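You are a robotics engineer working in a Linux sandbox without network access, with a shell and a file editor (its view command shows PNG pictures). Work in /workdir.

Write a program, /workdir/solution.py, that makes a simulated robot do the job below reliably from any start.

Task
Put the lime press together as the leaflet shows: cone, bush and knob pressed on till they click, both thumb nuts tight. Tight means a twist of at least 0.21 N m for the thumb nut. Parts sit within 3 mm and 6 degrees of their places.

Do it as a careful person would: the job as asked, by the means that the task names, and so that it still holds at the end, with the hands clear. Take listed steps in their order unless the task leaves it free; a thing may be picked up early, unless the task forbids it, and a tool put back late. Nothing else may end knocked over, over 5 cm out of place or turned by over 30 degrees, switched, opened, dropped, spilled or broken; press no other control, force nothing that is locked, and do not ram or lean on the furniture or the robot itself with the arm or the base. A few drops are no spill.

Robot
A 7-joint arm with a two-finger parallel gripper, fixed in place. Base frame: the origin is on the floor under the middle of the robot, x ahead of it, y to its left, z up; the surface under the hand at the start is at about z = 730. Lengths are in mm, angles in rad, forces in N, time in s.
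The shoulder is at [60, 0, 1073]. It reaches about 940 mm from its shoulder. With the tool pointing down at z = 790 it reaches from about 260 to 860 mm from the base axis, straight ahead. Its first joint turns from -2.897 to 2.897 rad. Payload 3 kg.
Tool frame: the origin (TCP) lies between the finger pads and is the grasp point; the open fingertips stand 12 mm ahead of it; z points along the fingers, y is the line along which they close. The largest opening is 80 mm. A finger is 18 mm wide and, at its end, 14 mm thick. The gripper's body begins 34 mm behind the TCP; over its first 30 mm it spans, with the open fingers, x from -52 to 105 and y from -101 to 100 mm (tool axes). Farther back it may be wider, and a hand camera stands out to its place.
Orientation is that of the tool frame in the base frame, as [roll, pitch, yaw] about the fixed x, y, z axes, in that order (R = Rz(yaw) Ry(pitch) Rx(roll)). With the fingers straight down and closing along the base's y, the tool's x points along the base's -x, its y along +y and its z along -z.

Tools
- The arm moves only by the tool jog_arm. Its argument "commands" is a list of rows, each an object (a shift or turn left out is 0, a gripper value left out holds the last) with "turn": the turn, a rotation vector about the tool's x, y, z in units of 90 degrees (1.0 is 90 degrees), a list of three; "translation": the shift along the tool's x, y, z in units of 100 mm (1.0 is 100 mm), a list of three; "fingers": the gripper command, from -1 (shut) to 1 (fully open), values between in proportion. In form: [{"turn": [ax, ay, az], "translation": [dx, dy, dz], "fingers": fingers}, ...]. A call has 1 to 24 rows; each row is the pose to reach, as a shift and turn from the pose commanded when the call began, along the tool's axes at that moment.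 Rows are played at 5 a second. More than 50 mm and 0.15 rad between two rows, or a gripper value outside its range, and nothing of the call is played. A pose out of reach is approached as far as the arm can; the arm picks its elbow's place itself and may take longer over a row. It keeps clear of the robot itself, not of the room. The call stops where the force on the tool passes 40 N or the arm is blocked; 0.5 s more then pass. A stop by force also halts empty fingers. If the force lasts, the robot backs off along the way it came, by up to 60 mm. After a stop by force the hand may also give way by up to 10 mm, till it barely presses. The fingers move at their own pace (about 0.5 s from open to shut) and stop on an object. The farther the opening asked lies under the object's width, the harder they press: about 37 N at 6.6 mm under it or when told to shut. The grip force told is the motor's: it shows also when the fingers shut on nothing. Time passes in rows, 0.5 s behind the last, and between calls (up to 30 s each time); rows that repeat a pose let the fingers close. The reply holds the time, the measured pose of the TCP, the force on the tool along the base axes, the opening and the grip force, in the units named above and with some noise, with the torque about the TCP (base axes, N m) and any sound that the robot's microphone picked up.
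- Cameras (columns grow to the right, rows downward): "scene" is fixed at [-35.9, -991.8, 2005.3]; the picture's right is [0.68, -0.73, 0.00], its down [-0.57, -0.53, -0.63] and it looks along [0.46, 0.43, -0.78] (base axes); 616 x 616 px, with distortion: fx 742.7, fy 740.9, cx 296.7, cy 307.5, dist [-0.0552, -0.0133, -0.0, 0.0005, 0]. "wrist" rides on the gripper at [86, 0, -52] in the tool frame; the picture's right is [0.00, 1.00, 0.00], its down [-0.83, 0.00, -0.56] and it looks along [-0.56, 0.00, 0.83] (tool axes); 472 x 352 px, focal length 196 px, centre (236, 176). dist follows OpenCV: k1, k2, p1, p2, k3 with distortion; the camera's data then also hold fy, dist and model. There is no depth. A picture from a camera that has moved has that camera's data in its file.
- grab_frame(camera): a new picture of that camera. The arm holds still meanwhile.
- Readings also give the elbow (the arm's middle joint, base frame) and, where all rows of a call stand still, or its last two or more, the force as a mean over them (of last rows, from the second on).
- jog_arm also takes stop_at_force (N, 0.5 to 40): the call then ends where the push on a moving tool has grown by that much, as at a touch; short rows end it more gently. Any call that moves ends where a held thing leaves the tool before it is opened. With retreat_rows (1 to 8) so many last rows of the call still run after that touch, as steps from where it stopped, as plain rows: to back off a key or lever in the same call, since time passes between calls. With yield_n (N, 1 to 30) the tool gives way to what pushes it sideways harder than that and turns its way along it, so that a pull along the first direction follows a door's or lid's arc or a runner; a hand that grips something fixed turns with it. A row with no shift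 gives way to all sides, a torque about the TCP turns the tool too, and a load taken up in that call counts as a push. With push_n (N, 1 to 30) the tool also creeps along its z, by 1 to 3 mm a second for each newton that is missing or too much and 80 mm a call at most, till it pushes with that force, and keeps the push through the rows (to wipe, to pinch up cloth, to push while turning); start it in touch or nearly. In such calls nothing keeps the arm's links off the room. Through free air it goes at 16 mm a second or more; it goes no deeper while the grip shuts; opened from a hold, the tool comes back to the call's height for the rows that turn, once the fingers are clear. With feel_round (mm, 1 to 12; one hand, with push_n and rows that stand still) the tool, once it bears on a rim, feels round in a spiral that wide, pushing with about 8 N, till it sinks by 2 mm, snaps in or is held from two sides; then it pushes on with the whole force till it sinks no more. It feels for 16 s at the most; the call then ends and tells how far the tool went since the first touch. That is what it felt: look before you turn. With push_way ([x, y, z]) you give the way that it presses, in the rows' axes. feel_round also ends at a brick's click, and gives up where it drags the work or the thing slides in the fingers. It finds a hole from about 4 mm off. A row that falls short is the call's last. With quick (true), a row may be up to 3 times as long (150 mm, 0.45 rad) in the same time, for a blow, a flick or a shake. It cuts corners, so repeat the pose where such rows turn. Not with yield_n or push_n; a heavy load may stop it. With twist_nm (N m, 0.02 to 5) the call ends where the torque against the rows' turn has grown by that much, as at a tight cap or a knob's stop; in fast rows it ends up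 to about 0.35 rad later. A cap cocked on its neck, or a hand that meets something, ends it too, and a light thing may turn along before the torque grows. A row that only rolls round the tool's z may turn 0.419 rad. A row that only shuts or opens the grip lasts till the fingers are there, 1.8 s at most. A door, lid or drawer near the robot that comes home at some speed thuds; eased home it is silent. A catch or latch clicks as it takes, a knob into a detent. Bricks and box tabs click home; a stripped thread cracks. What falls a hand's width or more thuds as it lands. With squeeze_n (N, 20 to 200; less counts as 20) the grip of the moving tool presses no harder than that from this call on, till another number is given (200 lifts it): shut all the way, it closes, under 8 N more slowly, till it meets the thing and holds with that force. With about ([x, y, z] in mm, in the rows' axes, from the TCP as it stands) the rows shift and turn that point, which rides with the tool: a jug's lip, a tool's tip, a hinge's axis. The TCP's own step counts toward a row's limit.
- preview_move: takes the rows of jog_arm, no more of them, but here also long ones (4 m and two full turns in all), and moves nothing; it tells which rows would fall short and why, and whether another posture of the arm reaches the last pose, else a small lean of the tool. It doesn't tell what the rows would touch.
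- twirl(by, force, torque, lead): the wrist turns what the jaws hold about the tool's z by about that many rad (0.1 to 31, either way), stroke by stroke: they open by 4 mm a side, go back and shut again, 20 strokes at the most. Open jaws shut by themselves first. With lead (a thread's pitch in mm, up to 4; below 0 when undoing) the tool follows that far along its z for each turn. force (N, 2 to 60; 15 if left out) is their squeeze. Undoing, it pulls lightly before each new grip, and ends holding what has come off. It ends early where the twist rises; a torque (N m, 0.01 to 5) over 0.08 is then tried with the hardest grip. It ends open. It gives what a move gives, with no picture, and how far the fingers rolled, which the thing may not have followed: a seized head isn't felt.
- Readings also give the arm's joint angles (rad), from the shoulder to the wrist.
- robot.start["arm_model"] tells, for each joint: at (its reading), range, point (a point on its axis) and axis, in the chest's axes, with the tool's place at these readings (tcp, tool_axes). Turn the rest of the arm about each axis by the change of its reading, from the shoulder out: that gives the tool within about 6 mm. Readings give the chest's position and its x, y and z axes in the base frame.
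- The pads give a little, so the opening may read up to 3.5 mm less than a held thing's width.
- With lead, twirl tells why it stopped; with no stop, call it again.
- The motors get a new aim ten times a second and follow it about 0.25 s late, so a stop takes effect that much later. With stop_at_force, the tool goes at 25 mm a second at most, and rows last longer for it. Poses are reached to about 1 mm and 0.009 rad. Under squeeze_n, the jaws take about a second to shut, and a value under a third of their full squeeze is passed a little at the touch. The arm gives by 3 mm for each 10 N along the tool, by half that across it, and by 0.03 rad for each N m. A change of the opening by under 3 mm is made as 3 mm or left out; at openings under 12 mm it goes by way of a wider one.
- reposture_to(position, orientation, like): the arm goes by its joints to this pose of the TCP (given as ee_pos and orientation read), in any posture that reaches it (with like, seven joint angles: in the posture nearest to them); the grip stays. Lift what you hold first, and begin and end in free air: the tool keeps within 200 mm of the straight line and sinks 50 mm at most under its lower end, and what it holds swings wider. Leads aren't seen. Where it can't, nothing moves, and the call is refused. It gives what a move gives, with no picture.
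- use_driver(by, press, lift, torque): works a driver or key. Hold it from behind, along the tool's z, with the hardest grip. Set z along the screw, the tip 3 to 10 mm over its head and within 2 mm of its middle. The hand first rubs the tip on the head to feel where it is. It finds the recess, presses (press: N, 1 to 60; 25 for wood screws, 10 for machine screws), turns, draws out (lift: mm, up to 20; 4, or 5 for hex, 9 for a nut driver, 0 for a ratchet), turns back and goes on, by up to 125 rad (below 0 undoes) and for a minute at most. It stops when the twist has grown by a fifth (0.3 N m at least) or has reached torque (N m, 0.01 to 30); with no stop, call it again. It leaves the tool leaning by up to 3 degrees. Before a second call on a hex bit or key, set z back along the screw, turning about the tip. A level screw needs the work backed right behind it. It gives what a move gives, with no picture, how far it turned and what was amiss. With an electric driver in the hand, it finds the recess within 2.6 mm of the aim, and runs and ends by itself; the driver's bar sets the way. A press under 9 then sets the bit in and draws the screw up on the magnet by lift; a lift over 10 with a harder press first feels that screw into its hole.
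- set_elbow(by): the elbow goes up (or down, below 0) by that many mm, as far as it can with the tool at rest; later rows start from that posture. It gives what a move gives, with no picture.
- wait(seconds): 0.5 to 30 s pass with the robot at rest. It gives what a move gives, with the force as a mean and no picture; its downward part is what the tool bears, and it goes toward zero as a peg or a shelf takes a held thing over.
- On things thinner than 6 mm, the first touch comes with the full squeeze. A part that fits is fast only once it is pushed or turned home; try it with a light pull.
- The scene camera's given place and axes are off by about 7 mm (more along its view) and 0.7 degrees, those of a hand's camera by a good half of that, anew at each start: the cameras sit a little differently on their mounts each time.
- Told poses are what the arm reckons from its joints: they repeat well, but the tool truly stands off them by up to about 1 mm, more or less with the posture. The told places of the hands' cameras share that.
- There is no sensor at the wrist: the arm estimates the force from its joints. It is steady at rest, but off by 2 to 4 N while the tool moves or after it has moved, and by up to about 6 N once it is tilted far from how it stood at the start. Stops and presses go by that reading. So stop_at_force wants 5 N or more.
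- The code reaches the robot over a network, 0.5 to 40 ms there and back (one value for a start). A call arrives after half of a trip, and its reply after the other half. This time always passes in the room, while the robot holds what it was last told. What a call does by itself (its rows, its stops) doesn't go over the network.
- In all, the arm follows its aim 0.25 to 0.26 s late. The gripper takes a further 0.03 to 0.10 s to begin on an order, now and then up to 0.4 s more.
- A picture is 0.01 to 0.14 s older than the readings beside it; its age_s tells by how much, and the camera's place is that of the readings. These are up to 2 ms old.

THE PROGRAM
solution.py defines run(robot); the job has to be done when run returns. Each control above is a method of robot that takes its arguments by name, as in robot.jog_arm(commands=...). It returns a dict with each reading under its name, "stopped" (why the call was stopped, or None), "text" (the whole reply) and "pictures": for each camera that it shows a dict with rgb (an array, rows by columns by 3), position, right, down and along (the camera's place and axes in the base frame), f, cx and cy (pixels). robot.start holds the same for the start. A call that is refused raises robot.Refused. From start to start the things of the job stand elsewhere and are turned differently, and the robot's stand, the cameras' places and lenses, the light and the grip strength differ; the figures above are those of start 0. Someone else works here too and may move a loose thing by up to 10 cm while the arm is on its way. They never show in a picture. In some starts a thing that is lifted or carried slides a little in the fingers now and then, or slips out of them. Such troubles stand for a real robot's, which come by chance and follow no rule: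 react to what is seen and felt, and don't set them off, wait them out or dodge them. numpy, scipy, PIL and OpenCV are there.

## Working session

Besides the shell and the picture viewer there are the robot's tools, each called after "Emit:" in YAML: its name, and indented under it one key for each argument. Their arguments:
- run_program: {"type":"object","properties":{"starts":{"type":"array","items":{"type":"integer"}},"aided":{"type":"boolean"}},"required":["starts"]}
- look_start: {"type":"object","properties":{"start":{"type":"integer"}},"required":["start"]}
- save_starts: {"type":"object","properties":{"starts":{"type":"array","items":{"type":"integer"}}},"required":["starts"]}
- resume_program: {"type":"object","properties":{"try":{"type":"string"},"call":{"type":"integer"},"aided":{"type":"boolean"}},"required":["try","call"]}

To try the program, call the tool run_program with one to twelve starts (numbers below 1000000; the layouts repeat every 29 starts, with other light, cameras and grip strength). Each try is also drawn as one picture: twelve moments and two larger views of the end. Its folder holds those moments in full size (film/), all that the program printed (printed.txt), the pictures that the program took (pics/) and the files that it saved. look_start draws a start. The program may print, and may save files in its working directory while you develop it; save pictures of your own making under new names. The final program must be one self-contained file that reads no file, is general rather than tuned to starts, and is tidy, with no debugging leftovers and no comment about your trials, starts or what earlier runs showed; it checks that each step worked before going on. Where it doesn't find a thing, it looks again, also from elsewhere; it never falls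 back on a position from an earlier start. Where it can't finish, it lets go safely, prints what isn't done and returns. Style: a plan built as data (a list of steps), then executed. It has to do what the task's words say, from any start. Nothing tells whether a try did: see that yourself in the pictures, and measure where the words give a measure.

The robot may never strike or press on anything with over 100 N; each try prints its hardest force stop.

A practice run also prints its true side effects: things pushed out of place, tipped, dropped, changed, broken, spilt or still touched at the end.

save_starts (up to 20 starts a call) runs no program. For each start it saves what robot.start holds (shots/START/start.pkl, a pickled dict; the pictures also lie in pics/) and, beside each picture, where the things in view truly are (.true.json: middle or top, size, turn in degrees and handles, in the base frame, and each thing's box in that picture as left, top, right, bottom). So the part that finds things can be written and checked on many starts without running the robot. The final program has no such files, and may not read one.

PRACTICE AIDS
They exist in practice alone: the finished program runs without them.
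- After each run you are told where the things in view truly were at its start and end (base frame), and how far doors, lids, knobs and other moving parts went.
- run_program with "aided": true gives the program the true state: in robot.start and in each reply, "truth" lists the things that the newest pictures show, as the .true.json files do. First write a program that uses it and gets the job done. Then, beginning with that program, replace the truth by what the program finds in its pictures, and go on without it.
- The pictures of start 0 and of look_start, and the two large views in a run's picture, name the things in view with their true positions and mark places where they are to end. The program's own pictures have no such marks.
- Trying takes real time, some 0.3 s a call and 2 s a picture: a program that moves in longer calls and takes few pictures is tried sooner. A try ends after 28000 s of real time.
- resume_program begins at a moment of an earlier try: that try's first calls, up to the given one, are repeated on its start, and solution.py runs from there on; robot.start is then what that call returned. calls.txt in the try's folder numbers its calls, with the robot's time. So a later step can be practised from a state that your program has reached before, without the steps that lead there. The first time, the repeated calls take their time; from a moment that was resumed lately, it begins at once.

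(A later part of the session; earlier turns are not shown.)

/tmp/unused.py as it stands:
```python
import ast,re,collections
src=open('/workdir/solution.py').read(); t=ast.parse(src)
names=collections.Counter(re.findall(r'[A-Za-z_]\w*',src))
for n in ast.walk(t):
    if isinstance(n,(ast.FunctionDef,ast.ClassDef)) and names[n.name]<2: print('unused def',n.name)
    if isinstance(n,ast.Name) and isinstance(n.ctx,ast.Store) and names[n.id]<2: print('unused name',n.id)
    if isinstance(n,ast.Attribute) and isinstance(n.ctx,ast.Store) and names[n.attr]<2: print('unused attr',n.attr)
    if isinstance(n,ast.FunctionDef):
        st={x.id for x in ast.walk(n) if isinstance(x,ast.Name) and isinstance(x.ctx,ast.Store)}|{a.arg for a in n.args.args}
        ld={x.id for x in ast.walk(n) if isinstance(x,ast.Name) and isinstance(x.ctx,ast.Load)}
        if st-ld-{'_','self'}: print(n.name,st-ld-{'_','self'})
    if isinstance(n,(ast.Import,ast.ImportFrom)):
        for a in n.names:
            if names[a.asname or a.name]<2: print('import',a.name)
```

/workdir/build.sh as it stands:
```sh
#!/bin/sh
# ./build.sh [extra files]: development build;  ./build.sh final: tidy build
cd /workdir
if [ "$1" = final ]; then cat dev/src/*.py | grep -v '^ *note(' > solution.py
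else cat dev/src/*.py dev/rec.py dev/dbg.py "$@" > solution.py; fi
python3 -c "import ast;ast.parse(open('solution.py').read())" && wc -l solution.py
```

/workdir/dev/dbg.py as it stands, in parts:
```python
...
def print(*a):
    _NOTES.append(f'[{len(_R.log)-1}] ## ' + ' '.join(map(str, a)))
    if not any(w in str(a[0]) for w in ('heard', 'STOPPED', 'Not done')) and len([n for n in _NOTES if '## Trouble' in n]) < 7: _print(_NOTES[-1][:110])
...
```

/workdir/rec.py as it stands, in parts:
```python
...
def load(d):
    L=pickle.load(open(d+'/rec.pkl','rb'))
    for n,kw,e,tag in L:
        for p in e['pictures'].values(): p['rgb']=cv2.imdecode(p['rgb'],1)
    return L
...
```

```bash
cd /workdir && cat dev/src/d_move.py; cat dev/dbg.py; ls runs/085_start1121 runs/085_start1121/pics | head -40
```

```text
# ---------------------------------------------------------------- moving without touching

@dataclass(eq=False)
class Approach:
    """A tool pose, the hover pose that leads straight to it, and the arm's posture there."""
    goal: np.ndarray
    hover: np.ndarray
    posture: np.ndarray
    cost: float


class Mover:
    """Chooses and makes moves that keep the arm, the hand and its load clear of known bodies."""

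    LEVERS = np.array([800, 800, 500, 550, 250, 250, 130])
    SWIVELS = (0, -0.45, 0.45, -0.9, 0.9)
    RISES = (0, 30, 60, 90, 120, 160, 220, 300)
    MARGINS = (16, 9, 4)

    def __init__(self, arm, bench):
        self.arm, self.bench, self.linkage = arm, bench, Linkage(arm.robot.start)
        self.load = self.grip = self.perch = self.target = None
        self.failures = []

    @property
    def ground(self):
        return [] if self.bench.site is None else [self.bench.ground]

    def obstacles(self, but=()):
        return [] if self.bench.site is None else [self.bench.surrounds, *self.bench.things((self.load, *but))]

    def hand_points(self, gap, laden=True):
        points = [HAND_POINTS] + [solid.points for solid in finger_solids(gap)]
        if laden and self.load:
            points.append(apply(self.grip, self.load.shape.points))
        return np.vstack(points)

    def choose(self, goals, costs, gap, rises=0.0, close=(), least=3.0, onward=(0, 0, 0), limit=np.inf):
        """The cheapest of the goals that can be approached from a rise above it, or None.

        The hand may come very near the ground and the close bodies, and its load may touch them.
        It must also be free to make the onward shift from the goal, taking the close bodies along.
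        Goals like those that have led to trouble cost more.
        """
        goals = np.array(goals)
        costs, rises = (np.broadcast_to(values, len(goals)) for values in (costs, rises))
        for failure in self.failures:
            costs = costs + np.exp(-np.square((goals - failure) / (0.6, 0.6, 0.6, 30)).sum((1, 2)))
        starts = [self.perch.posture, self.arm.posture] if self.perch else [self.arm.posture]
        hand, laden = self.hand_points(gap, laden=False), self.hand_points(gap)
        others = self.obstacles(but=close)

        def penalty(measure, batch, close=close):
            checks = (others, laden), (close, hand), (self.ground, hand)
            room, near, above = (measure(batch, *check) for check in checks)
            fits = (room >= least) & (np.minimum(near, above) >= 0.8)
            return np.where(fits, 1.2 * ramp(room, 18, 3) ** 2 + 0.5 * ramp(near, 12, 1) ** 2, np.inf)

        best, shut_in = Approach(None, None, None, limit), set()
        for batch in np.array_split(np.argsort(costs), len(goals) // 32 + 1):
            if costs[batch[0]] > best.cost - 0.05:
                break
            batch = batch[costs[batch] + penalty(clearance, goals[batch]) < best.cost]
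            if not len(batch):
                continue
            batch, swivels = (grid.ravel() for grid in np.meshgrid(batch, self.SWIVELS))
            postures, reached = self.linkage.reach(goals[batch], self.linkage.seeds(goals[batch], swivels))
            efforts = costs[batch] + 0.3 * np.abs(swivels) + 0.03 * norm(postures - self.arm.posture, axis=1)
            bounds = np.where(reached, efforts + penalty(self.linkage.clearance, postures), np.inf)
            for i in np.argsort(bounds):
                if bounds[i] >= best.cost - 0.05 or batch[i] in shut_in:
                    continue
                goal, rise = goals[batch[i]], rises[batch[i]] * UP
                (up, can_rise), (on, can_shift) = (self.linkage.track(postures[i], way) for way in (rise, onward))
                total = efforts[i] + max(*penalty(self.linkage.clearance, up), *penalty(self.linkage.clearance, on, ()))
                if total < best.cost and can_rise.all() and can_shift.all():
                    if any(self.route(start, up[-1], laden) for start in starts):
                        best = Approach(goal, shifted(goal, rise), up[-1], total)
                    else:
                        shut_in.add(batch[i])
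        return best if best.goal is not None else None

    def route(self, start, end, points):
        """A way between postures, or None: the shifts out from both ends, and the posture to swing to."""
        bodies = self.ground + self.obstacles()

        def room(postures):
            return self.linkage.clearance(postures, bodies, points)

        def exits(posture):
            inward = (self.linkage.shoulder - self.linkage.pose(posture)[:3, 3])[:2]
            options = []
            for way in (UP, np.append(0.6 * inward / norm(inward), 0.8)):
                path, reached = self.linkage.track(posture, self.RISES[-1] * way)
                rooms = room(path)
                free = reached & (rooms >= min(3, rooms[0] - 1.5))
                options.append([(rise * way, path[rise // 10], rooms[rise // 10])
                                for rise in self.RISES if free[1:rise // 10 + 1].all()])
            return max(options, key=len)

        def is_free(first, last, margin):
            count = int(np.abs(first - last) @ self.LEVERS / max(margin, 6)) + 2
            return all(room(np.linspace(first, last, n)[1:-1]).min() >= margin for n in (8, count + 1))

        if room([start, end]).min() >= self.MARGINS[0] and is_free(start, end, self.MARGINS[0]):
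            return np.zeros(3), np.zeros(3), end
        pairs = sorted(product(exits(start), exits(end)), key=lambda pair: norm([pair[0][0], pair[1][0]]))
        hemmed = max(min(up[2], down[2]) for up, down in pairs)
        for margin in self.MARGINS if hemmed > 5 else (hemmed - 1.5,):
            for up, down in pairs:
                if min(up[2], down[2]) >= margin and is_free(up[1], down[1], margin):
                    return up[0], down[0], down[1]
        return None

    def travel(self, approach):
        """Goes to the approach's hover pose, by way of the perch if there is no nearer way."""
        points = self.hand_points(self.arm.gap)
        route = self.route(self.arm.posture, approach.posture, points)
        if route is None and self.perch not in (None, approach):
            self.travel(self.perch)
            route = self.route(self.arm.posture, approach.posture, points)
        self.target = approach.goal
        if route is None:
            raise Trouble("there is no free way for the arm")
        rise, sink, posture = route
        self.slide(shifted(self.arm.aim, rise))
        self.swing(shifted(approach.hover, sink), posture)
        self.slide(approach.hover)

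    def swing(self, goal, posture):
        """Swings the joints to the posture, in halves wherever the tool's way or its tilt would bow."""
        postures = np.linspace(self.arm.posture, posture, 5)
        poses = self.linkage.links(postures)[:, 6] @ self.linkage.tool
        chord = np.linspace(poses[0], poses[-1], 5)
        ups = chord[:, 2, :3] / norm(chord[:, 2, :3], axis=1, keepdims=True)
        if norm((poses - chord)[2, :3, 3]) < 120 and norm(poses[:, 2, :3] - ups, axis=1).max() < 0.04:
            try:
                return self.check(self.arm.swing(goal, posture))
            except Refusal:
                if np.abs(posture - postures[2]).max() < 0.1:
                    return self.slide(goal)
        self.swing(poses[2], postures[2])
        return self.swing(goal, posture)

    def slide(self, goal, step=30.0):
        if not np.allclose(goal, self.arm.aim):
            self.check(self.arm.slide(goal, step))

    def feel(self, goal, force=8.0, within=0.0):
        """Moves gently towards the goal; tells whether it got there, or within so much, before a touch."""
        finished = self.arm.slide(goal, 4.0, stop_at_force=force)
        self.check_load()
        return finished or norm((self.arm.pose - goal)[:3, 3]) < within

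    def check(self, finished):
        self.check_load()
        if not finished:
            raise Trouble(f"a move ended early: {self.arm.state['stopped']}")

    def check_load(self):
        if self.load and (self.arm.gap < 4 or self.arm.stopped_by("left the tool")):
            lost, self.load = self.load, None
            lost.pose = None
            raise Trouble(f"the {lost.name} slipped out of the fingers")



_R = None; _NOTES = []
_NAMES = {id(CUP):'steel juice cup',id(SIEVE):'pip sieve',id(CONE):'ribbed cone',id(PLUNGER):'plunger',id(BAR):'cross bar',id(BUSH):'guide bush',id(NUT):'thumb nut',id(KNOB):'push knob'}
def _fmt(a):
    if isinstance(a, Body):
        if a.pose is None: return 'None'
        s = f'{a.middle.round(1)} t{tilt_of(a.pose)/DEG:.0f}'
        T = [t for t in _R.truth or [] if t['name'] == _NAMES.get(id(a.shape))]
        if T:
            t = min(T, key=lambda t: norm(t['centre'] - a.middle)); s += f' (true {t["centre"]} t{t["tilt"]})'
        return s
    if isinstance(a, np.ndarray): return str(a.round(2))
    return str(a)
def note(*a): _NOTES.append(f'[{len(_R.log)-1}] ' + ' '.join(_fmt(x) for x in a))
_print = print
def print(*a):
    _NOTES.append(f'[{len(_R.log)-1}] ## ' + ' '.join(map(str, a)))
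    if not any(w in str(a[0]) for w in ('heard', 'STOPPED', 'Not done')) and len([n for n in _NOTES if '## Trouble' in n]) < 7: _print(_NOTES[-1][:110])
_run = run
def run(robot):
    global _R
    _R = _Rec(robot); t0 = _tm.process_time()
    try: _run(_R)
    except Exception: _NOTES.append(_tb.format_exc()); raise
    finally:
        _R.save(); _NOTES.append(f'cpu {_tm.process_time()-t0:.0f} pics {_R.npic} calls {len(_R.log)}'); open('notes.txt', 'w').write('\n'.join(_NOTES) + '\n')
_STATES = {}; _perform = Fitter.perform
def _snap_perform(self, action, seat):
    b = self.bench; seats = [s for _, s in PLAN]
    _STATES[len(_R.log) - 1] = dict(step=PLAN.index((action, seat)), site=b.site, stand=b.stand.pose, parts=[(p.pose, seats.index(p.seat) if p.seat else None, p.fast) for p in b.parts],
        eye=(self.eye.mount, self.eye.told_mount, self.eye.bleed), perch=vars(self.mover.perch), load=self.mover.load is not None)
    _pk.dump(_STATES, open('states.pkl', 'wb'))
    return _perform(self, action, seat)
Fitter.perform = _snap_perform
runs/085_start1121:
calls.txt
film
film.png
notes.txt
pics
printed.txt
rec.pkl
solution.py
states.pkl

runs/085_start1121/pics:
000_scene.json
000_scene.png
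000_wrist.json
000_wrist.png
003_wrist.json
003_wrist.png
008_wrist.json
008_wrist.png
010_wrist.json
010_wrist.png
012_wrist.json
012_wrist.png
016_wrist.json
016_wrist.png
018_wrist.json
018_wrist.png
021_wrist.json
021_wrist.png
023_wrist.json
023_wrist.png
026_wrist.json
026_wrist.png
028_wrist.json
028_wrist.png
030_wrist.json
030_wrist.png
033_wrist.json
033_wrist.png
```

```bash
cd /workdir && grep -l "passed its limit" runs/0[4-8]*/notes.txt | while read f; do echo $f; grep -A1 "passed its limit" $f | cut -c1-60,160-260 | head -4; done 2>/dev/null | head -60; python3 - <<'E'
import pickle
L=pickle.load(open('/workdir/runs/085_start1121/rec.pkl','rb'))
print(type(L), len(L))
log = L if isinstance(L,list) else L['log']
for i in range(92,98):
    e=log[i]
    print(i, {k:v for k,v in (e.items() if isinstance(e,dict) else enumerate(e)) if k not in('pictures',)} if 0 else str(e)[:900])
E
```

```text
runs/066_start7/notes.txt
[191] ##   [191] STOPPED jog_arm: stopped in row 3: the forcs now the measured one F=[-0.7, 0.1, 2.6] p=[654.3, 25.7, 852.5]
[191] ## Trouble: a move ended early: stopped in row 3: the se is now the measured one
[202] stock 0.48 0.57 [-1.19 -0.56]
runs/085_start1121/notes.txt
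[95] ##   [95] STOPPED jog_arm: stopped in row 1: the force now the measured one F=[-1.0, -2.7, -0.8] p=[540.1, 112.4, 759.2]
[95] gap 34.5
<class 'list'> 467
92 ('grab_frame', {'camera': 'wrist'}, {'stopped': None, 'taken': '', 'pictures': {'wrist': {'position': array([602.2,  50.6, 878.6]), 'right': array([-0.708 , -0.7063, -0.002 ]), 'down': array([-0.5848,  0.5848,  0.5622]), 'along': array([-0.3959,  0.3992, -0.827 ]), 'f': 196.3, 'cx': 236.0, 'cy': 176.0, 'age_s': 0.038, 'rgb': array([137,  80,  78, ...,  66,  96, 130], shape=(188773,), dtype=uint8)}}}, '')
93 ('jog_arm', {'commands': [{'translation': [0.005505661286254622, -0.0020614445941089343, 0.0], 'turn': [0.0, 0.0, 0.0]}]}, {'stopped': None, 'clock': 152.6, 'ee_pos': [539.9, 112.5, 829.0], 'orientation': [-3.142, 0.0, -0.785], 'contact_force': [0.7, -1.8, -0.8], 'ft_torque': [0.13, 0.11, -0.04], 'finger_gap': 52.2, 'grasp_force': 0.1, 'joint angles': [0.209, 0.295, 0.019, 2.419, -0.014, 0.426, -2.117], 'elbow': [227.1, 37.0, 1350.8], "joints allow a turn about the tool's z of": [4.887, -2.269], 'chest position': [-0.1, 0.1, 1073.0], 'chest axes': [[1.0, 0.0, 0.0], [0.0, 1.0, 0.0], [0.0, 0.0, 1.0]], 'pictures': {}}, '')
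94 ('jog_arm', {'commands': [{'translation': [3.157967714489334e-17, -3.157967714489334e-17, 0.03888888888888889], 'turn': [0.0, 0.0, 0.0]}, {'translation': [6.315935428978668e-17, -6.315935428978668e-17, 0.07777777777777778], 'turn': [0.0, 0.0, 0.0]}, {'translation': [9.473903143468002e-17, -9.473903143468002e-17, 0.11666666666666665], 'turn': [0.0, 0.0, 0.0]}, {'translation': [1.2631870857957337e-16, -1.2631870857957337e-16, 0.15555555555555556], 'turn': [0.0, 0.0, 0.0]}, {'translation': [1.5789838572446671e-16, -1.5789838572446671e-16, 0.19444444444444448], 'turn': [0.0, 0.0, 0.0]}, {'translation': [1.8947806286936004e-16, -1.8947806286936004e-16, 0.2333333333333333], 'turn': [0.0, 0.0, 0.0]}, {'translation': [2.2105774001425338e-16, -2.2105774001425338e-16, 0.2722222222222222], 'turn': [0.0, 0.0, 0.0]}, {'translation': [2.5263741715914673e-16, -2.5263741715914673e-16, 0.3111111111111111
95 ('jog_arm', {'commands': [{'fingers': -1.0}]}, {'stopped': 'stopped in row 1: the force on the tool passed its limit at 40 N (the readings are from after the stop); the commanded pose is now the measured one', 'clock': 157.5, 'ee_pos': [540.1, 112.4, 759.2], 'orientation': [-3.142, 0.0, -0.785], 'contact_force': [-1.0, -2.7, -0.8], 'mean force': [-1.03, -1.43, 1.92], 'ft_torque': [0.3, -0.01, 0.02], 'finger_gap': 34.5, 'grasp_force': 36.0, 'joint angles': [0.206, 0.489, 0.019, 2.379, -0.035, 0.276, -2.101], 'elbow': [276.1, 47.0, 1313.0], "joints allow a turn about the tool's z of": [5.061, -2.269], 'chest position': [-0.1, 0.1, 1073.0], 'chest axes': [[1.0, 0.0, 0.0], [0.0, 1.0, 0.0], [0.0, 0.0, 1.0]], 'stops so far': '1, the hardest at 40 N', 'stopped in row 1': 'the force on the tool passed its limit at 40 N (the readings are from after the stop); the commanded pose is now the measure
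96 ('jog_arm', {'commands': [{'translation': [-1.4210854715202004e-16, 1.527548996030248e-05, -0.037499996888792], 'turn': [2.156951688275497e-21, -2.429759317813212e-21, 9.161230164022471e-19]}, {'translation': [-2.842170943040401e-16, 3.055097992060496e-05, -0.074999993777584], 'turn': [4.313903376550994e-21, -4.859518635626424e-21, 1.8322460328044942e-18]}, {'translation': [-4.263256414560601e-16, 4.5826469880907436e-05, -0.11249999066637599], 'turn': [6.4708550648264906e-21, -7.289277953439635e-21, 2.7483690492067417e-18]}, {'translation': [-5.684341886080802e-16, 6.110195984120991e-05, -0.149999987555168], 'turn': [8.627806753101988e-21, -9.719037271252847e-21, 3.6644920656089884e-18]}, {'translation': [-7.105427357601002e-16, 7.637744980151239e-05, -0.18749998444396], 'turn': [1.0784758441377485e-20, -1.214879658906606e-20, 4.580615082011235e-18]}, {'translation': [-8.526512829121202e
97 ('grab_frame', {'camera': 'wrist'}, {'stopped': None, 'taken': '', 'pictures': {'wrist': {'position': array([603.3,  49.9, 838.5]), 'right': array([-0.7067, -0.7076, -0.0029]), 'down': array([-0.5864,  0.5834,  0.5619]), 'along': array([-0.3959,  0.3988, -0.8271]), 'f': 196.3, 'cx': 236.0, 'cy': 176.0, 'age_s': 0.038, 'rgb': array([137,  80,  78, ...,  66,  96, 130], shape=(185397,), dtype=uint8)}}}, '')
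```

```bash
cd /workdir && ./build.sh final; awk 'length>120' solution.py; python3 /tmp/unused.py; grep -n "note\|open(\|pickle\|truth" solution.py; python3 -m pyflakes solution.py 2>&1 | head; wc solution.py; sed -n 1,345p solution.py
```

```text
1865 solution.py
python3.13: No module named pyflakes
 1865 10811 93553 solution.py
"""Puts the lime press together in the leaflet's order.

The hand camera is calibrated on the stand. Parts are found by fitting their outlines to its
pictures, moves are checked against a model of the bench, and every step is checked by touch,
sound and sight. Lengths are in mm, angles in rad, forces in N.
"""
from copy import copy
from dataclasses import dataclass
from functools import cached_property, partial
from itertools import product

import cv2
import numpy as np
from numpy.linalg import inv, norm
from scipy import ndimage
from scipy.spatial.transform import Rotation

# ---------------------------------------------------------------- geometry

PI = np.pi
DEG = PI / 180
UP = np.array([0.0, 0.0, 1.0])


def frame(position=(0, 0, 0), turn=(0, 0, 0)):
    """A 4x4 pose from a position and a rotation vector."""
    pose = np.eye(4)
    pose[:3, :3] = cv2.Rodrigues(np.array(turn, float))[0]
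    pose[:3, 3] = position
    return pose


def hand_frame(point, yaw, lean=0.0, roll=0.0):
    """The tool at a point, its camera looking towards yaw, its fingers leaning that way and to the side."""
    return frame(point, yaw * UP) @ frame(turn=(0, PI - lean, 0)) @ frame(turn=(roll, 0, 0))


def apply(pose, points):
    return np.asarray(points, float) @ pose[:3, :3].T + pose[:3, 3]


def shifted(pose, shift):
    return frame(shift) @ pose


def heading(vector):
    return np.arctan2(vector[1], vector[0])


def wrap(angle):
    return (angle + PI) % (2 * PI) - PI


def tilt_of(pose):
    return np.arccos(np.clip(pose[2, 2], -1, 1))


def ramp(value, low, high):
    return np.clip((value - low) / (high - low), 0, 1)


def spaced(start, end, step):
    """Values from start to end, both included, at most step apart."""
    span = np.max(np.abs(np.subtract(end, start)))
    return np.linspace(start, end, int(np.ceil(span / step)) + 1)


def lattice(*axes):
    return np.stack(np.meshgrid(*axes, indexing="ij"), axis=-1).astype(float)


def ring(radius, z, x=0.0, y=0.0, count=48):
    angle = np.arange(count) * 2 * PI / count
    return np.c_[x + radius * np.cos(angle), y + radius * np.sin(angle), np.full(count, float(z))]


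def lathe(*profile, x=0.0, y=0.0, count=48):
    """Points on a turned surface, from its (radius, z) profile."""
    rows = [row for a, b in zip(profile, profile[1:]) for row in spaced(a, b, 20)[:-1]]
    return np.vstack([ring(r, z, x, y, count) for r, z in rows + [profile[-1]]])


def block(x, y, z, far=None, step=10):
    """Points on a box; with far = (x, y) its section tapers to those spans at the second z."""
    near = np.array([x, y], float)
    far = near if far is None else np.array(far, float)
    counts = [len(spaced(*span, step)) for span in (x, y, z)]
    grid = np.array(list(product(*(np.linspace(0, 1, max(n, 2)) for n in counts))))
    grid = grid[((grid == 0) | (grid == 1)).any(1)]
    spans = near + grid[:, 2, None, None] * (far - near)
    flat = spans[..., 0] + grid[:, :2] * (spans[..., 1] - spans[..., 0])
    return np.c_[flat, z[0] + grid[:, 2] * (z[1] - z[0])]


def corners(x, y, z):
    return np.array(list(product(x, y, z)), float)


def rounded_plate(half_x, half_y, radius, z):
    arc = ring(radius, z) + 1e-9
    return np.vstack([arc + (sx * (half_x - radius), sy * (half_y - radius), 0)
                      for sx, sy in product((-1, 1), repeat=2)])


FACETS = np.vstack([ring(np.cos(e), np.sin(e), count=16) for e in np.arange(-60, 61, 30) * DEG]
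                   + [UP, -UP])


class Solid:
    """The convex hull of some points, in a paint; one can see as deep into it as it is hollow."""

    def __init__(self, points, paint="steel", hollow=0.0):
        self.points, self.paint, self.hollow = points, paint, hollow
        self.support = (points @ FACETS.T).max(0)
        self.low, self.high = points.min(0), points.max(0)

    def distance(self, points, reach):
        """Distances to the points, exact only below reach."""
        result = np.maximum(self.low - points, points - self.high).max(1)
        near = result < reach
        result[near] = (points[near] @ FACETS.T - self.support).max(1)
        return result

    def entry(self, eye, rays):
        """Where each ray from the eye enters the solid, in ray lengths; inf for a miss."""
        result = np.full(len(rays), np.inf)
        middle = (self.low + self.high) / 2 - eye
        aimed = norm(np.cross(rays, middle), axis=1) < norm(self.high - self.low) / 2 * norm(rays, axis=1)
        if aimed.any():
            slope = rays[aimed] @ FACETS.T + 1e-12
            crossing = (self.support - FACETS @ eye) / slope
            enter = np.where(slope < 0, crossing, 0).max(1)
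            leave = np.where(slope > 0, crossing, np.inf).min(1)
            result[aimed] = np.where(enter < leave, enter + self.hollow, np.inf)
        return result


@dataclass
class Rim:
    """A circular edge on a face that looks along the part's z (facing 1) or against it (-1)."""
    points: np.ndarray
    facing: int = 1
    paint: str = "hole"


class Shape:
    def __init__(self, *solids, rims=()):
        self.solids, self.rims, self.paint = solids, rims, solids[0].paint
        self.points = np.vstack([solid.points for solid in solids])
        self.middle = (self.points.min(0) + self.points.max(0)) / 2
        self.radius = norm(self.points - self.middle, axis=1).max()
        radii = norm(self.points[:, :2], axis=1)
        self.girth, self.belly = radii.max(), self.points[radii > radii.max() - 0.5].mean(0)


@dataclass(eq=False)
class Body:
    shape: Shape
    pose: np.ndarray

    @property
    def middle(self):
        return apply(self.pose, self.shape.middle)

    @property
    def top(self):
        return apply(self.pose, self.shape.points)[:, 2].max()

    def distance(self, points, reach=100.0):
        local = apply(inv(self.pose), points)
        return np.min([solid.distance(local, reach) for solid in self.shape.solids], axis=0)

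    def entry(self, eye, rays):
        eye, rays = apply(inv(self.pose), eye), rays @ self.pose[:3, :3]
        return np.min([solid.entry(eye, rays) for solid in self.shape.solids], axis=0)


def clearance(poses, bodies, points):
    """For each pose, the least distance from points given in its frame to any of the bodies."""
    placed = points @ poses[:, :3, :3].transpose(0, 2, 1) + poses[:, None, :3, 3]
    least, size = np.full(len(poses), 60.0), norm(points, axis=1).max()
    for body in bodies:
        near = body.distance(poses[:, :3, 3], 0) < size + 30
        if near.any():
            away = body.distance(placed[near].reshape(-1, 3), 30).reshape(near.sum(), -1)
            least[near] = np.minimum(least[near], away.min(1))
    return least


# ---------------------------------------------------------------- the kit, the bench and the hand

BOARD_TOP, BOARD_THICKNESS = 742.0, 12.0
POST_Y, POST_TOP, STUD_TOP = 68.0, 150.0, 175.0
STUD_PROFILE = (4, POST_TOP), (4, STUD_TOP - 1), (3, STUD_TOP)

STAND = Shape(
    Solid(np.vstack([rounded_plate(54.8, 84.8, 20.6, z) for z in (1.6, 13.2)]), "green"),
    *(Solid(lathe((7, 14), (7, POST_TOP), y=y)) for y in (-POST_Y, POST_Y)),
    *(Solid(lathe(*STUD_PROFILE, y=y)) for y in (-POST_Y, POST_Y)))
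STUD = Shape(Solid(lathe(*STUD_PROFILE)))
CUP = Shape(Solid(lathe((28.2, 0), (29.2, 1), (29.2, 59.6))), rims=[Rim(ring(25.7, 59.6))])
SIEVE = Shape(Solid(lathe((25.2, 0), (25.2, 7.7)), "orange"), Solid(lathe((29, 7.7), (29, 23.8)), "orange", hollow=14))
CONE = Shape(Solid(lathe((17.9, 0), (17.9, 16.5), (14.9, 25), (9.4, 32), (0.5, 37)), "gold"))
PLUNGER = Shape(Solid(lathe((24.4, 0), (24.4, 38.2), (22.2, 42.2))), Solid(lathe((5, 42.2), (5, 125))),
                rims=[Rim(ring(21.2, 0), -1)])
BAR = Shape(Solid(block((-85, 85), (-16, 16), (0, 12)), "green"),
            rims=[Rim(ring(r, 6 + 6 * facing, x=x), facing)
                  for r, x in ((4.3, -POST_Y), (8.8, 0), (4.3, POST_Y)) for facing in (1, -1)])
BUSH = Shape(Solid(lathe((8.6, 0), (8.6, 10)), "gold"), Solid(lathe((13.9, 10), (13.9, 21)), "gold"),
             rims=[Rim(ring(5.4, 21)), Rim(ring(5.4, 0), -1)])
NUT = Shape(Solid(lathe((8.5, 0), (8.5, 5.1)), "dark"), Solid(lathe((14.7, 5.1), (14.7, 17)), "dark"),
            rims=[Rim(ring(4.2, 17)), Rim(ring(4.2, 0), -1)])
KNOB = Shape(Solid(lathe((12, 0), (12, 9)), "red"),
             Solid(lathe((12, 9), (18.9, 13.5), (18.9, 25.4), (12.6, 31)), "red"), rims=[Rim(ring(5.2, 0), -1)])

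# The bench, from the foot of the stand: x towards the back wall, y to the left.
BOARD_X, BOARD_Y = (-200, 160), (-430, 430)
GROUND = Shape(Solid(corners(BOARD_X, BOARD_Y, (-60, 0))),
               Solid(corners((-430, 200), (-900, 500), (-60, -BOARD_THICKNESS))))
SURROUNDS = Shape(
    Solid(corners((149, 200), BOARD_Y, (-60, 14))),
    Solid(lathe((6, -60), (6, 18), x=-90, y=-260)),
    Solid(corners((174, 400), (-1200, 700), (-700, 1200))),
    Solid(corners((-1200, 400), (492, 700), (-700, 1200))),
    Solid(np.vstack([corners((-98, 200), (-880, -434), (-12,)), corners((56, 200), (-880, -434), (254,))])))


FINGERTIP = 12.0


def finger_solids(gap):
    """The fingers in the tool's frame, at an opening."""
    def across(side, inner, outer):
        return side * (gap / 2 + inner), side * (gap / 2 + outer)

    return [solid for s in (-1, 1) for solid in (
        Solid(block((-9, 9), across(s, 0, 14), (FINGERTIP, -9), step=7)),
        Solid(block((-9, 9), across(s, 5, 15), (-5, -36), far=((-11, 11), across(s, 1, 28)), step=8)))]


def pads(gap):
    """The black pads of the fingers, as the camera sees them."""
    return Shape(*(Solid(corners((-7.8, 9.2), (s * (gap / 2 - 0.4), s * (gap / 2 + 9.2)), (-5.9, 9.4)), "dark")
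                   for s in (-1, 1)))


FINGER_POINTS = np.vstack([solid.points for solid in finger_solids(0)])
PALM = Solid(block((-20, 20), (-100, 100), (-34, -100), far=((-32, 32), (-103, 103))))
HAND_POINTS = np.vstack([
    PALM.points,
    block((-52, -25), (-18, 18), (-54, -96)),
    block((74, 112), (-16, 16), (-44, -77)),
    block((72, 96), (-9, 9), (-70, -112), far=((28, 52), (-9, 9))),
    lathe((45, -100), (45, -160), count=24),
    block((-28, 28), (-105, -45), (-108, -152), step=15)])


@dataclass(frozen=True)
class Seat:
    """Where a part belongs. Heights are those of the part's foot above the stand's."""
    part: str
    onto: str               # what the part has to be lined up with
    entry: float            # the height at which it meets that
    height: float           # the height at which it ends
    proud: float = 0.0      # how far above that it rests till it is made fast
    y: float = 0.0          # its place across the stand
    peeks: tuple = (0,)     # shifts towards the wall from which the camera sees past it
    catch: "Seat" = None    # the seat of a part that it clicks into from one side only


@dataclass(eq=False)
class Part(Body):
    """A part of the kit. Its pose is None while it isn't known."""
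    name: str
    width: float            # between the fingers
    waists: tuple           # heights above its foot at which it has that width, the best first
    hold: float             # the TCP's height above its foot in a straight grip
    ends: tuple = (0, 180)  # the tilts, in degrees, at which it can stand
    lies: float = 90        # and the one at which it lies
    round: bool = True
    spans: tuple = (0,)     # places along its length at which it can be gripped
    seat: Seat = None
    fast: bool = False
    misses: tuple = ()      # places where it seemed to be but wasn't

    @property
    def rolls(self):
        return self.round and abs(self.pose[2, 2]) < 0.7


class Bench:
    """What is known of the bench: where its fixed things, the stand and the parts are."""

    def __init__(self, parts):
        self.parts = parts
        self.ground, self.surrounds = Body(GROUND, None), Body(SURROUNDS, None)
        self.stand = Body(STAND, None)

    @property
    def site(self):
        return self.ground.pose

    @property
    def top(self):
        """The board's height, as the arm reckons it."""
        return BOARD_TOP if self.site is None else self.site[2, 3]

    def set_site(self, pose):
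        self.ground.pose = self.surrounds.pose = self.stand.pose = pose

    @property
    def press(self):
        return [self.stand] + [part for part in self.parts if part.seat]

    def part_in(self, seat):
        return next((part for part in self.parts if part.seat is seat), None)

    def move_press(self, pose):
        change = pose @ inv(self.stand.pose)
        for body in self.press:
            body.pose = change @ body.pose

    def things(self, but=()):
        return [body for body in (self.stand, *self.parts) if body.pose is not None and body not in but]

    def levels(self, point, doubt=25.0):
        """The heights at which something near the point may be standing."""
        x, y, _ = apply(inv(self.site), point)
        inside = min(x - BOARD_X[0], y - BOARD_Y[0], BOARD_Y[1] - y)
        return [self.top] * bool(inside > -doubt) + [self.top - BOARD_THICKNESS] * bool(inside < doubt)


# ---------------------------------------------------------------- the arm

class Trouble(Exception):
    """Something didn't go as planned; the step may be tried again."""


class Refusal(Trouble):
    """The robot wouldn't make a move."""


class Linkage:
    """The arm's kinematics. Every method works on a whole batch of postures."""
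```

```bash
cd /workdir && cat dev/src/e_eye.py
```

```text
# ---------------------------------------------------------------- seeing

HUES = {"green": (140, 45), "gold": (43, 12), "orange": (22, 9), "red": (0, 11)}


def camera_frame(shot):
    pose = np.eye(4)
    pose[:3] = np.transpose([shot["right"], shot["down"], shot["along"], shot["position"]])
    return pose


def sample(image, pixels):
    """An image's values at an array (rows, columns, 2) of pixels."""
    pixels = pixels.astype(np.float32)
    return cv2.remap(image, pixels[..., 0], pixels[..., 1], cv2.INTER_LINEAR, borderMode=cv2.BORDER_REPLICATE)


@dataclass
class Outline:
    """Points on a body's visible edges: in its own frame, in the picture, and their outward normals."""
    points: np.ndarray
    pixels: np.ndarray
    normals: np.ndarray
    paints: np.ndarray


class Picture:
    """A picture of the hand camera, balanced so that the board is white."""

    def __init__(self, shot, eye, gap):
        self.eye, self.hand = eye, camera_frame(shot) @ inv(eye.told_mount)
        self.focal, self.centre = shot["f"], np.array([shot["cx"], shot["cy"]])
        self.size = np.array(shot["rgb"].shape[1::-1])
        self.blinds = [Body(Shape(PALM, *finger_solids(gap)), self.hand)]
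        rgb = shot["rgb"].astype(np.float32) + 1
        light = rgb.mean(2)
        bright = light >= np.median(light)
        cast = np.median(rgb[bright] / light[bright, None], axis=0)
        self.colour = (rgb / cast / np.percentile(light, 85)).astype(np.float32)
        self.grain = float(np.median(np.sqrt(np.square(np.gradient(self.smooth, axis=1)).mean(2))))

    @property
    def smooth(self):
        return cv2.GaussianBlur(self.colour, (0, 0), 0.7)

    @property
    def camera(self):
        return self.hand @ self.eye.mount

    def pixels(self, seen):
        """Pixels of points given in the camera's frame."""
        return seen[..., :2] / np.maximum(seen[..., 2:], 1) * self.focal + self.centre

    def project(self, points):
        return self.pixels(apply(inv(self.camera), points))

    def rays(self, pixels):
        return np.c_[(pixels - self.centre) / self.focal, np.ones(len(pixels))] @ self.camera[:3, :3].T

    def inside(self, pixels, border=3):
        return ((pixels > border) & (pixels < self.size - 1 - border)).all(-1)

    def depths(self, pixels, bodies):
        """How deep in the picture the nearest of the bodies lies at each pixel."""
        eye, rays = self.camera[:3, 3], self.rays(pixels)
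        return np.min([body.entry(eye, rays) for body in bodies], axis=0)

    def shows(self, body, others):
        """The share of the body that is in the picture and not hidden by the hand or the others."""
        seen = apply(inv(self.camera) @ body.pose, body.shape.points[::5])
        pixels = self.pixels(seen)
        clear = self.depths(pixels, [*self.blinds, *others]) > seen[:, 2]
        return np.mean(clear & self.inside(pixels) & (seen[:, 2] > 20))

    def silhouette(self, bodies, grow=2):
        mask = np.zeros(self.size[::-1], np.uint8)
        for body in bodies:
            for solid in body.shape.solids:
                seen = apply(inv(self.camera) @ body.pose, solid.points)
                if (seen[:, 2] > 5).any():
                    hull = cv2.convexHull(self.pixels(seen[seen[:, 2] > 5]).round().astype(np.int32))
                    cv2.fillConvexPoly(mask, hull, 1)
        return cv2.dilate(mask, np.ones((2 * grow + 1,) * 2, np.uint8)) > 0

    @cached_property
    def paints(self):
        """For each paint, how well each pixel matches it."""
        hue, saturation, value = cv2.split(cv2.cvtColor(self.smooth, cv2.COLOR_RGB2HSV))
        vivid = ramp(saturation * value / (value + 0.06), 0.18, 0.36)
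        maps = {name: vivid * ramp(np.abs((hue - middle + 180) % 360 - 180), 1.3 * span, 0.8 * span)
                for name, (middle, span) in HUES.items()}
        maps["dark"] = ramp(np.log(value), -0.25, -1.6) * (1 - vivid)
        maps["steel"] = (1 - vivid) * ramp(value, 0.2, 0.34)
        return maps

    def evidence(self, paint, others):
        """A map of the paint; for steel, maps of the edges in eight directions that the others don't explain."""
        if paint != "steel":
            return self.paints[paint]
        right, down = np.gradient(self.smooth, axis=(1, 0))
        across = [np.sqrt(np.square(x * right + y * down).mean(2)) for x, y, _ in ring(1, 0, count=16)[:8].tolist()]
        maps = [ramp(across[i] - across[i - 4], 0.5 * self.grain, 2 * self.grain + 0.012) for i in range(8)]
        maps = np.array([edges - cv2.blur(edges, (15, 15)) for edges in maps])
        maps[:, self.silhouette([*self.blinds, *others])] = 0.1
        return maps

    def trace(self, seen, spacing):
        """Samples the hull of points in the camera's frame: the points, pixels and outward normals."""
        seen = seen[seen[:, 2] > 8]
        if len(seen) < 3:
            return np.zeros((0, 3)), np.zeros((0, 2)), np.zeros((0, 2))
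        first = seen[cv2.convexHull(self.pixels(seen).astype(np.float32), returnPoints=False)[:, 0]]
        second = np.roll(first, -1, axis=0)
        sides = self.pixels(second) - self.pixels(first)
        lengths = norm(sides, axis=1) + 1e-9
        ends = np.cumsum(lengths)
        marks = np.arange(spacing / 2, ends[-1], spacing)
        side = np.searchsorted(ends, marks)
        first, second = first[side], second[side]
        part = (1 - (ends[side] - marks) / lengths[side])[:, None]
        part = part * first[:, 2:] / (part * first[:, 2:] + (1 - part) * second[:, 2:])
        points = first + part * (second - first)
        pixels, normals = self.pixels(points), sides[side, ::-1] * (1, -1) / lengths[side, None]
        keep = self.inside(pixels)
        return points[keep], pixels[keep], normals[keep]

    def outline(self, body, others=None, spacing=2.0):
        """The body's edges that neither itself nor, if given, the hand and the others hide."""
        relative = inv(self.camera) @ body.pose
        eye = inv(relative)[:3, 3]
        rims = [rim for rim in body.shape.rims if rim.facing * (eye[2] - rim.points[0, 2]) > 0.2 * norm(eye)]
        pieces = []
        for piece in (*body.shape.solids, *rims):
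            seen, pixels, normals = self.trace(apply(relative, piece.points), spacing)
            rays = self.rays(pixels + 2 * normals) @ body.pose[:3, :3]
            keep = np.ones(len(seen), bool)
            for solid in body.shape.solids:
                if solid is not piece:
                    keep &= solid.entry(eye, rays) >= (np.inf if solid.paint == piece.paint else seen[:, 2] - 6)
            pieces.append((seen[keep], pixels[keep], normals[keep], np.full(keep.sum(), piece.paint, object)))
        seen, pixels, normals, paints = (np.concatenate(column) for column in zip(*pieces))
        keep = np.ones(len(seen), bool)
        if others is not None:
            for offset in (-1.5, 2.5):
                keep &= self.depths(pixels + offset * normals, [*self.blinds, *others]) > seen[:, 2] - 1
        return Outline(apply(inv(relative), seen[keep]), pixels[keep], normals[keep], paints[keep])

    def find_edges(self, outline, reach):
        """Looks along the outline's normals: the likeliest edge pixel on each, and its quality."""
        steps = np.arange(-reach - 2, reach + 2.1, 0.5)
        lines = outline.pixels[:, None] + steps[:, None] * outline.normals[:, None]
        along = outline.normals[:, None, ::-1] * (1, -1)
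        values = np.mean([sample(self.colour, lines + side * along) for side in (-0.8, 0, 0.8)], axis=0)
        slope = np.sqrt(np.square(values[:, 3:-1] + values[:, 4:] - values[:, 1:-3] - values[:, :-4]).mean(2)) / 3
        before, peak, after = slope[:, 1:-3], slope[:, 2:-2], slope[:, 3:-1]
        quality = ramp(peak, self.grain, 2 * self.grain + 0.04) * (peak >= before) * (peak >= after)
        for paint in set(outline.paints) - {"steel"}:
            rows = outline.paints == paint
            inner = -4 * values[rows].mean(2) if paint == "hole" else sample(self.paints[paint], lines[rows])
            quality[rows] *= ramp(inner[:, :-8] - inner[:, 8:], 0, 0.5)
        steps = steps[4:-4]
        best = np.arange(len(lines)), np.argmax(quality * peak ** 0.3 * np.exp(-0.5 * (steps / reach) ** 2), axis=1)
        before, peak, after = before[best], peak[best], after[best]
        fine = np.clip((before - after) / np.minimum(before - 2 * peak + after, -1e-6) / 4, -0.25, 0.25)
        return outline.pixels + (steps[best[1]] + fine)[:, None] * outline.normals, quality[best]


class Eye:
    """The hand camera: where it sits, and fitting bodies to its pictures."""

    def __init__(self, arm):
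        self.arm = arm
        self.mount = self.told_mount = inv(arm.pose) @ camera_frame(arm.robot.start["pictures"]["wrist"])
        self.bleed = 0.25

    def snap(self):
        return Picture(self.arm.robot.grab_frame(camera="wrist")["pictures"]["wrist"], self, self.arm.gap)

    def calibrate(self, stand, pictures):
        """Learns the camera's place from the pads and its turn from the stand; tells the stand's pose."""
        turn = 0.01, 0.01, 0.01
        pose = self.fit(stand, (10, 10, 0, 0, 0, 0.05), pictures, [], (12, 8, 5, 3, 2, 1.5, 1.5), (5, 5, 5, *turn, 0.3))
        from_hand = [copy(picture) for picture in pictures]
        for picture in from_hand:
            picture.hand = np.eye(4)
        self.fit(Body(pads(self.arm.gap), np.eye(4)), np.zeros(6), from_hand, None, slack=(1, 1, 1, 0, 0, 0, 0))
        stand = Body(stand.shape, pose)
        return self.fit(stand, (10, 10, 1, 0, 0, 0.05), pictures, [], (3, 2, 1.5, 1.5), (0, 0, 0, *turn, 0))

    def fit(self, body, spread, pictures, others, reaches=(4, 2.5, 1.5), slack=(0,) * 7):
        """The pose near the body's at which its edges lie on those in the pictures.

        The spread tells how far it may be shifted along, and turned about, its own axes. The slack
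        tells the same for the camera in the tool's frame, and for the bleeding of light across edges.
        """
        mount, bleed, pivot = self.mount, self.bleed, body.shape.middle
        ways = np.diag([*spread, *slack])
        ways = ways[ways.any(1)]

        def model(values):
            change = values @ ways
            return (body.pose @ frame(pivot + change[:3], change[3:6]) @ frame(-pivot),
                    frame(change[6:9], change[9:12]) @ mount, bleed + change[12])

        def misses(pose, mount, bleed):
            return np.concatenate([
                ((picture.pixels(apply(inv(picture.hand @ mount) @ pose, outline.points)) - edges)
                 * outline.normals).sum(1) - bleed * np.where(outline.paints == "hole", 0, 1)
                for picture, outline, edges, _ in found])

        values, pose, unit = np.zeros(len(ways)), body.pose, np.eye(len(ways))
        for reach in reaches:
            outlines = [(picture, picture.outline(Body(body.shape, pose), others)) for picture in pictures]
            found = [(picture, outline, *picture.find_edges(outline, reach))
                     for picture, outline in outlines if len(outline.points)]
            if not found:
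                break
            quality = np.concatenate([item[3] for item in found])
            miss = misses(*model(values))
            rates = np.transpose([(misses(*model(values + 0.01 * way)) - miss) / 0.01 for way in unit])
            step = np.zeros(len(values))
            for scale in (reach, reach / 2, reach / 4, reach / 4):
                weights = 3 * quality / (1 + ((miss + rates @ step) / scale) ** 2)
                step = -np.linalg.solve(rates.T * weights @ rates + unit, rates.T @ (weights * miss) + values)
            values = values + step
            pose, self.mount, self.bleed = model(values)
        return pose

    @staticmethod
    def sweep(body, shifts, views):
        """Roughly how well the body's outline suits the views (pictures with their evidence) at each shift."""
        total, count = np.zeros(len(shifts)), 0.5
        for picture, evidence in views:
            depth = apply(inv(picture.camera), body.middle)[2]
            if depth < 40 or not picture.inside(picture.project(body.middle), 0):
                continue
            scale = picture.focal / depth
            outline = picture.outline(body, spacing=scale * body.shape.radius / 9)
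            painted = outline.paints == body.shape.paint
            if painted.sum() < 10:
                continue
            pixels = picture.project(apply(body.pose, outline.points) + shifts[:, None])
            if body.shape.paint == "steel":
                direction = np.round(heading(outline.normals.T) * 8 / PI).astype(int) % 8
                column, row = np.moveaxis(np.clip(pixels.round().astype(int), 0, picture.size - 1), -1, 0)
                match = evidence[direction, row, column]
            else:
                margin = (1 + 2 * scale) * outline.normals
                match = (sample(evidence, pixels - margin) - sample(evidence, pixels + margin))[:, painted]
            total, count = total + match.mean(1, dtype=float), count + 1
        return total / count

    def likeness(self, body, pictures, others):
        """From 0 to 1, how well the pictures bear out the body: by its edges and by its paint."""
        matched, due, shared, covered = 0.0, 1e-6, 1.0, 2.0
        paint = body.shape.paint
        for picture in pictures:
            outline = picture.outline(body, others)
            if len(outline.points) < 8:
                continue
            found, quality = picture.find_edges(outline, 1.5)
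            miss = ((outline.pixels - found) * outline.normals).sum(1) - self.bleed
            matched += quality @ np.exp(-0.5 * (miss / 0.8) ** 2)
            due += np.where(outline.paints == "hole", 0.6, 1).sum()
            painted = Body(Shape(*(s for s in body.shape.solids if s.paint == paint)), body.pose)
            extent = picture.project(apply(body.pose, painted.shape.points))
            low, high = extent.min(0), extent.max(0)
            low, high = low - 0.2 * (high - low), high + 0.2 * (high - low)
            grid = np.stack(np.meshgrid(*np.linspace(low, high, 22).T), axis=-1).reshape(-1, 2)
            grid = grid[picture.inside(grid)]
            if not len(grid):
                continue
            depth = picture.depths(grid, [painted])
            clear = picture.depths(grid, [*picture.blinds, *others]) >= depth
            own, match = np.isfinite(depth)[clear], sample(picture.paints[paint], grid[:, None])[clear, 0]
            shared += match[own].sum()
            covered += own.sum() + (0 if paint == "steel" else match[~own].sum())
        by_chance = 0.2 if paint == "steel" else 0
        return float(ramp(matched / due * (shared / covered) ** 0.5, by_chance, 1))
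```

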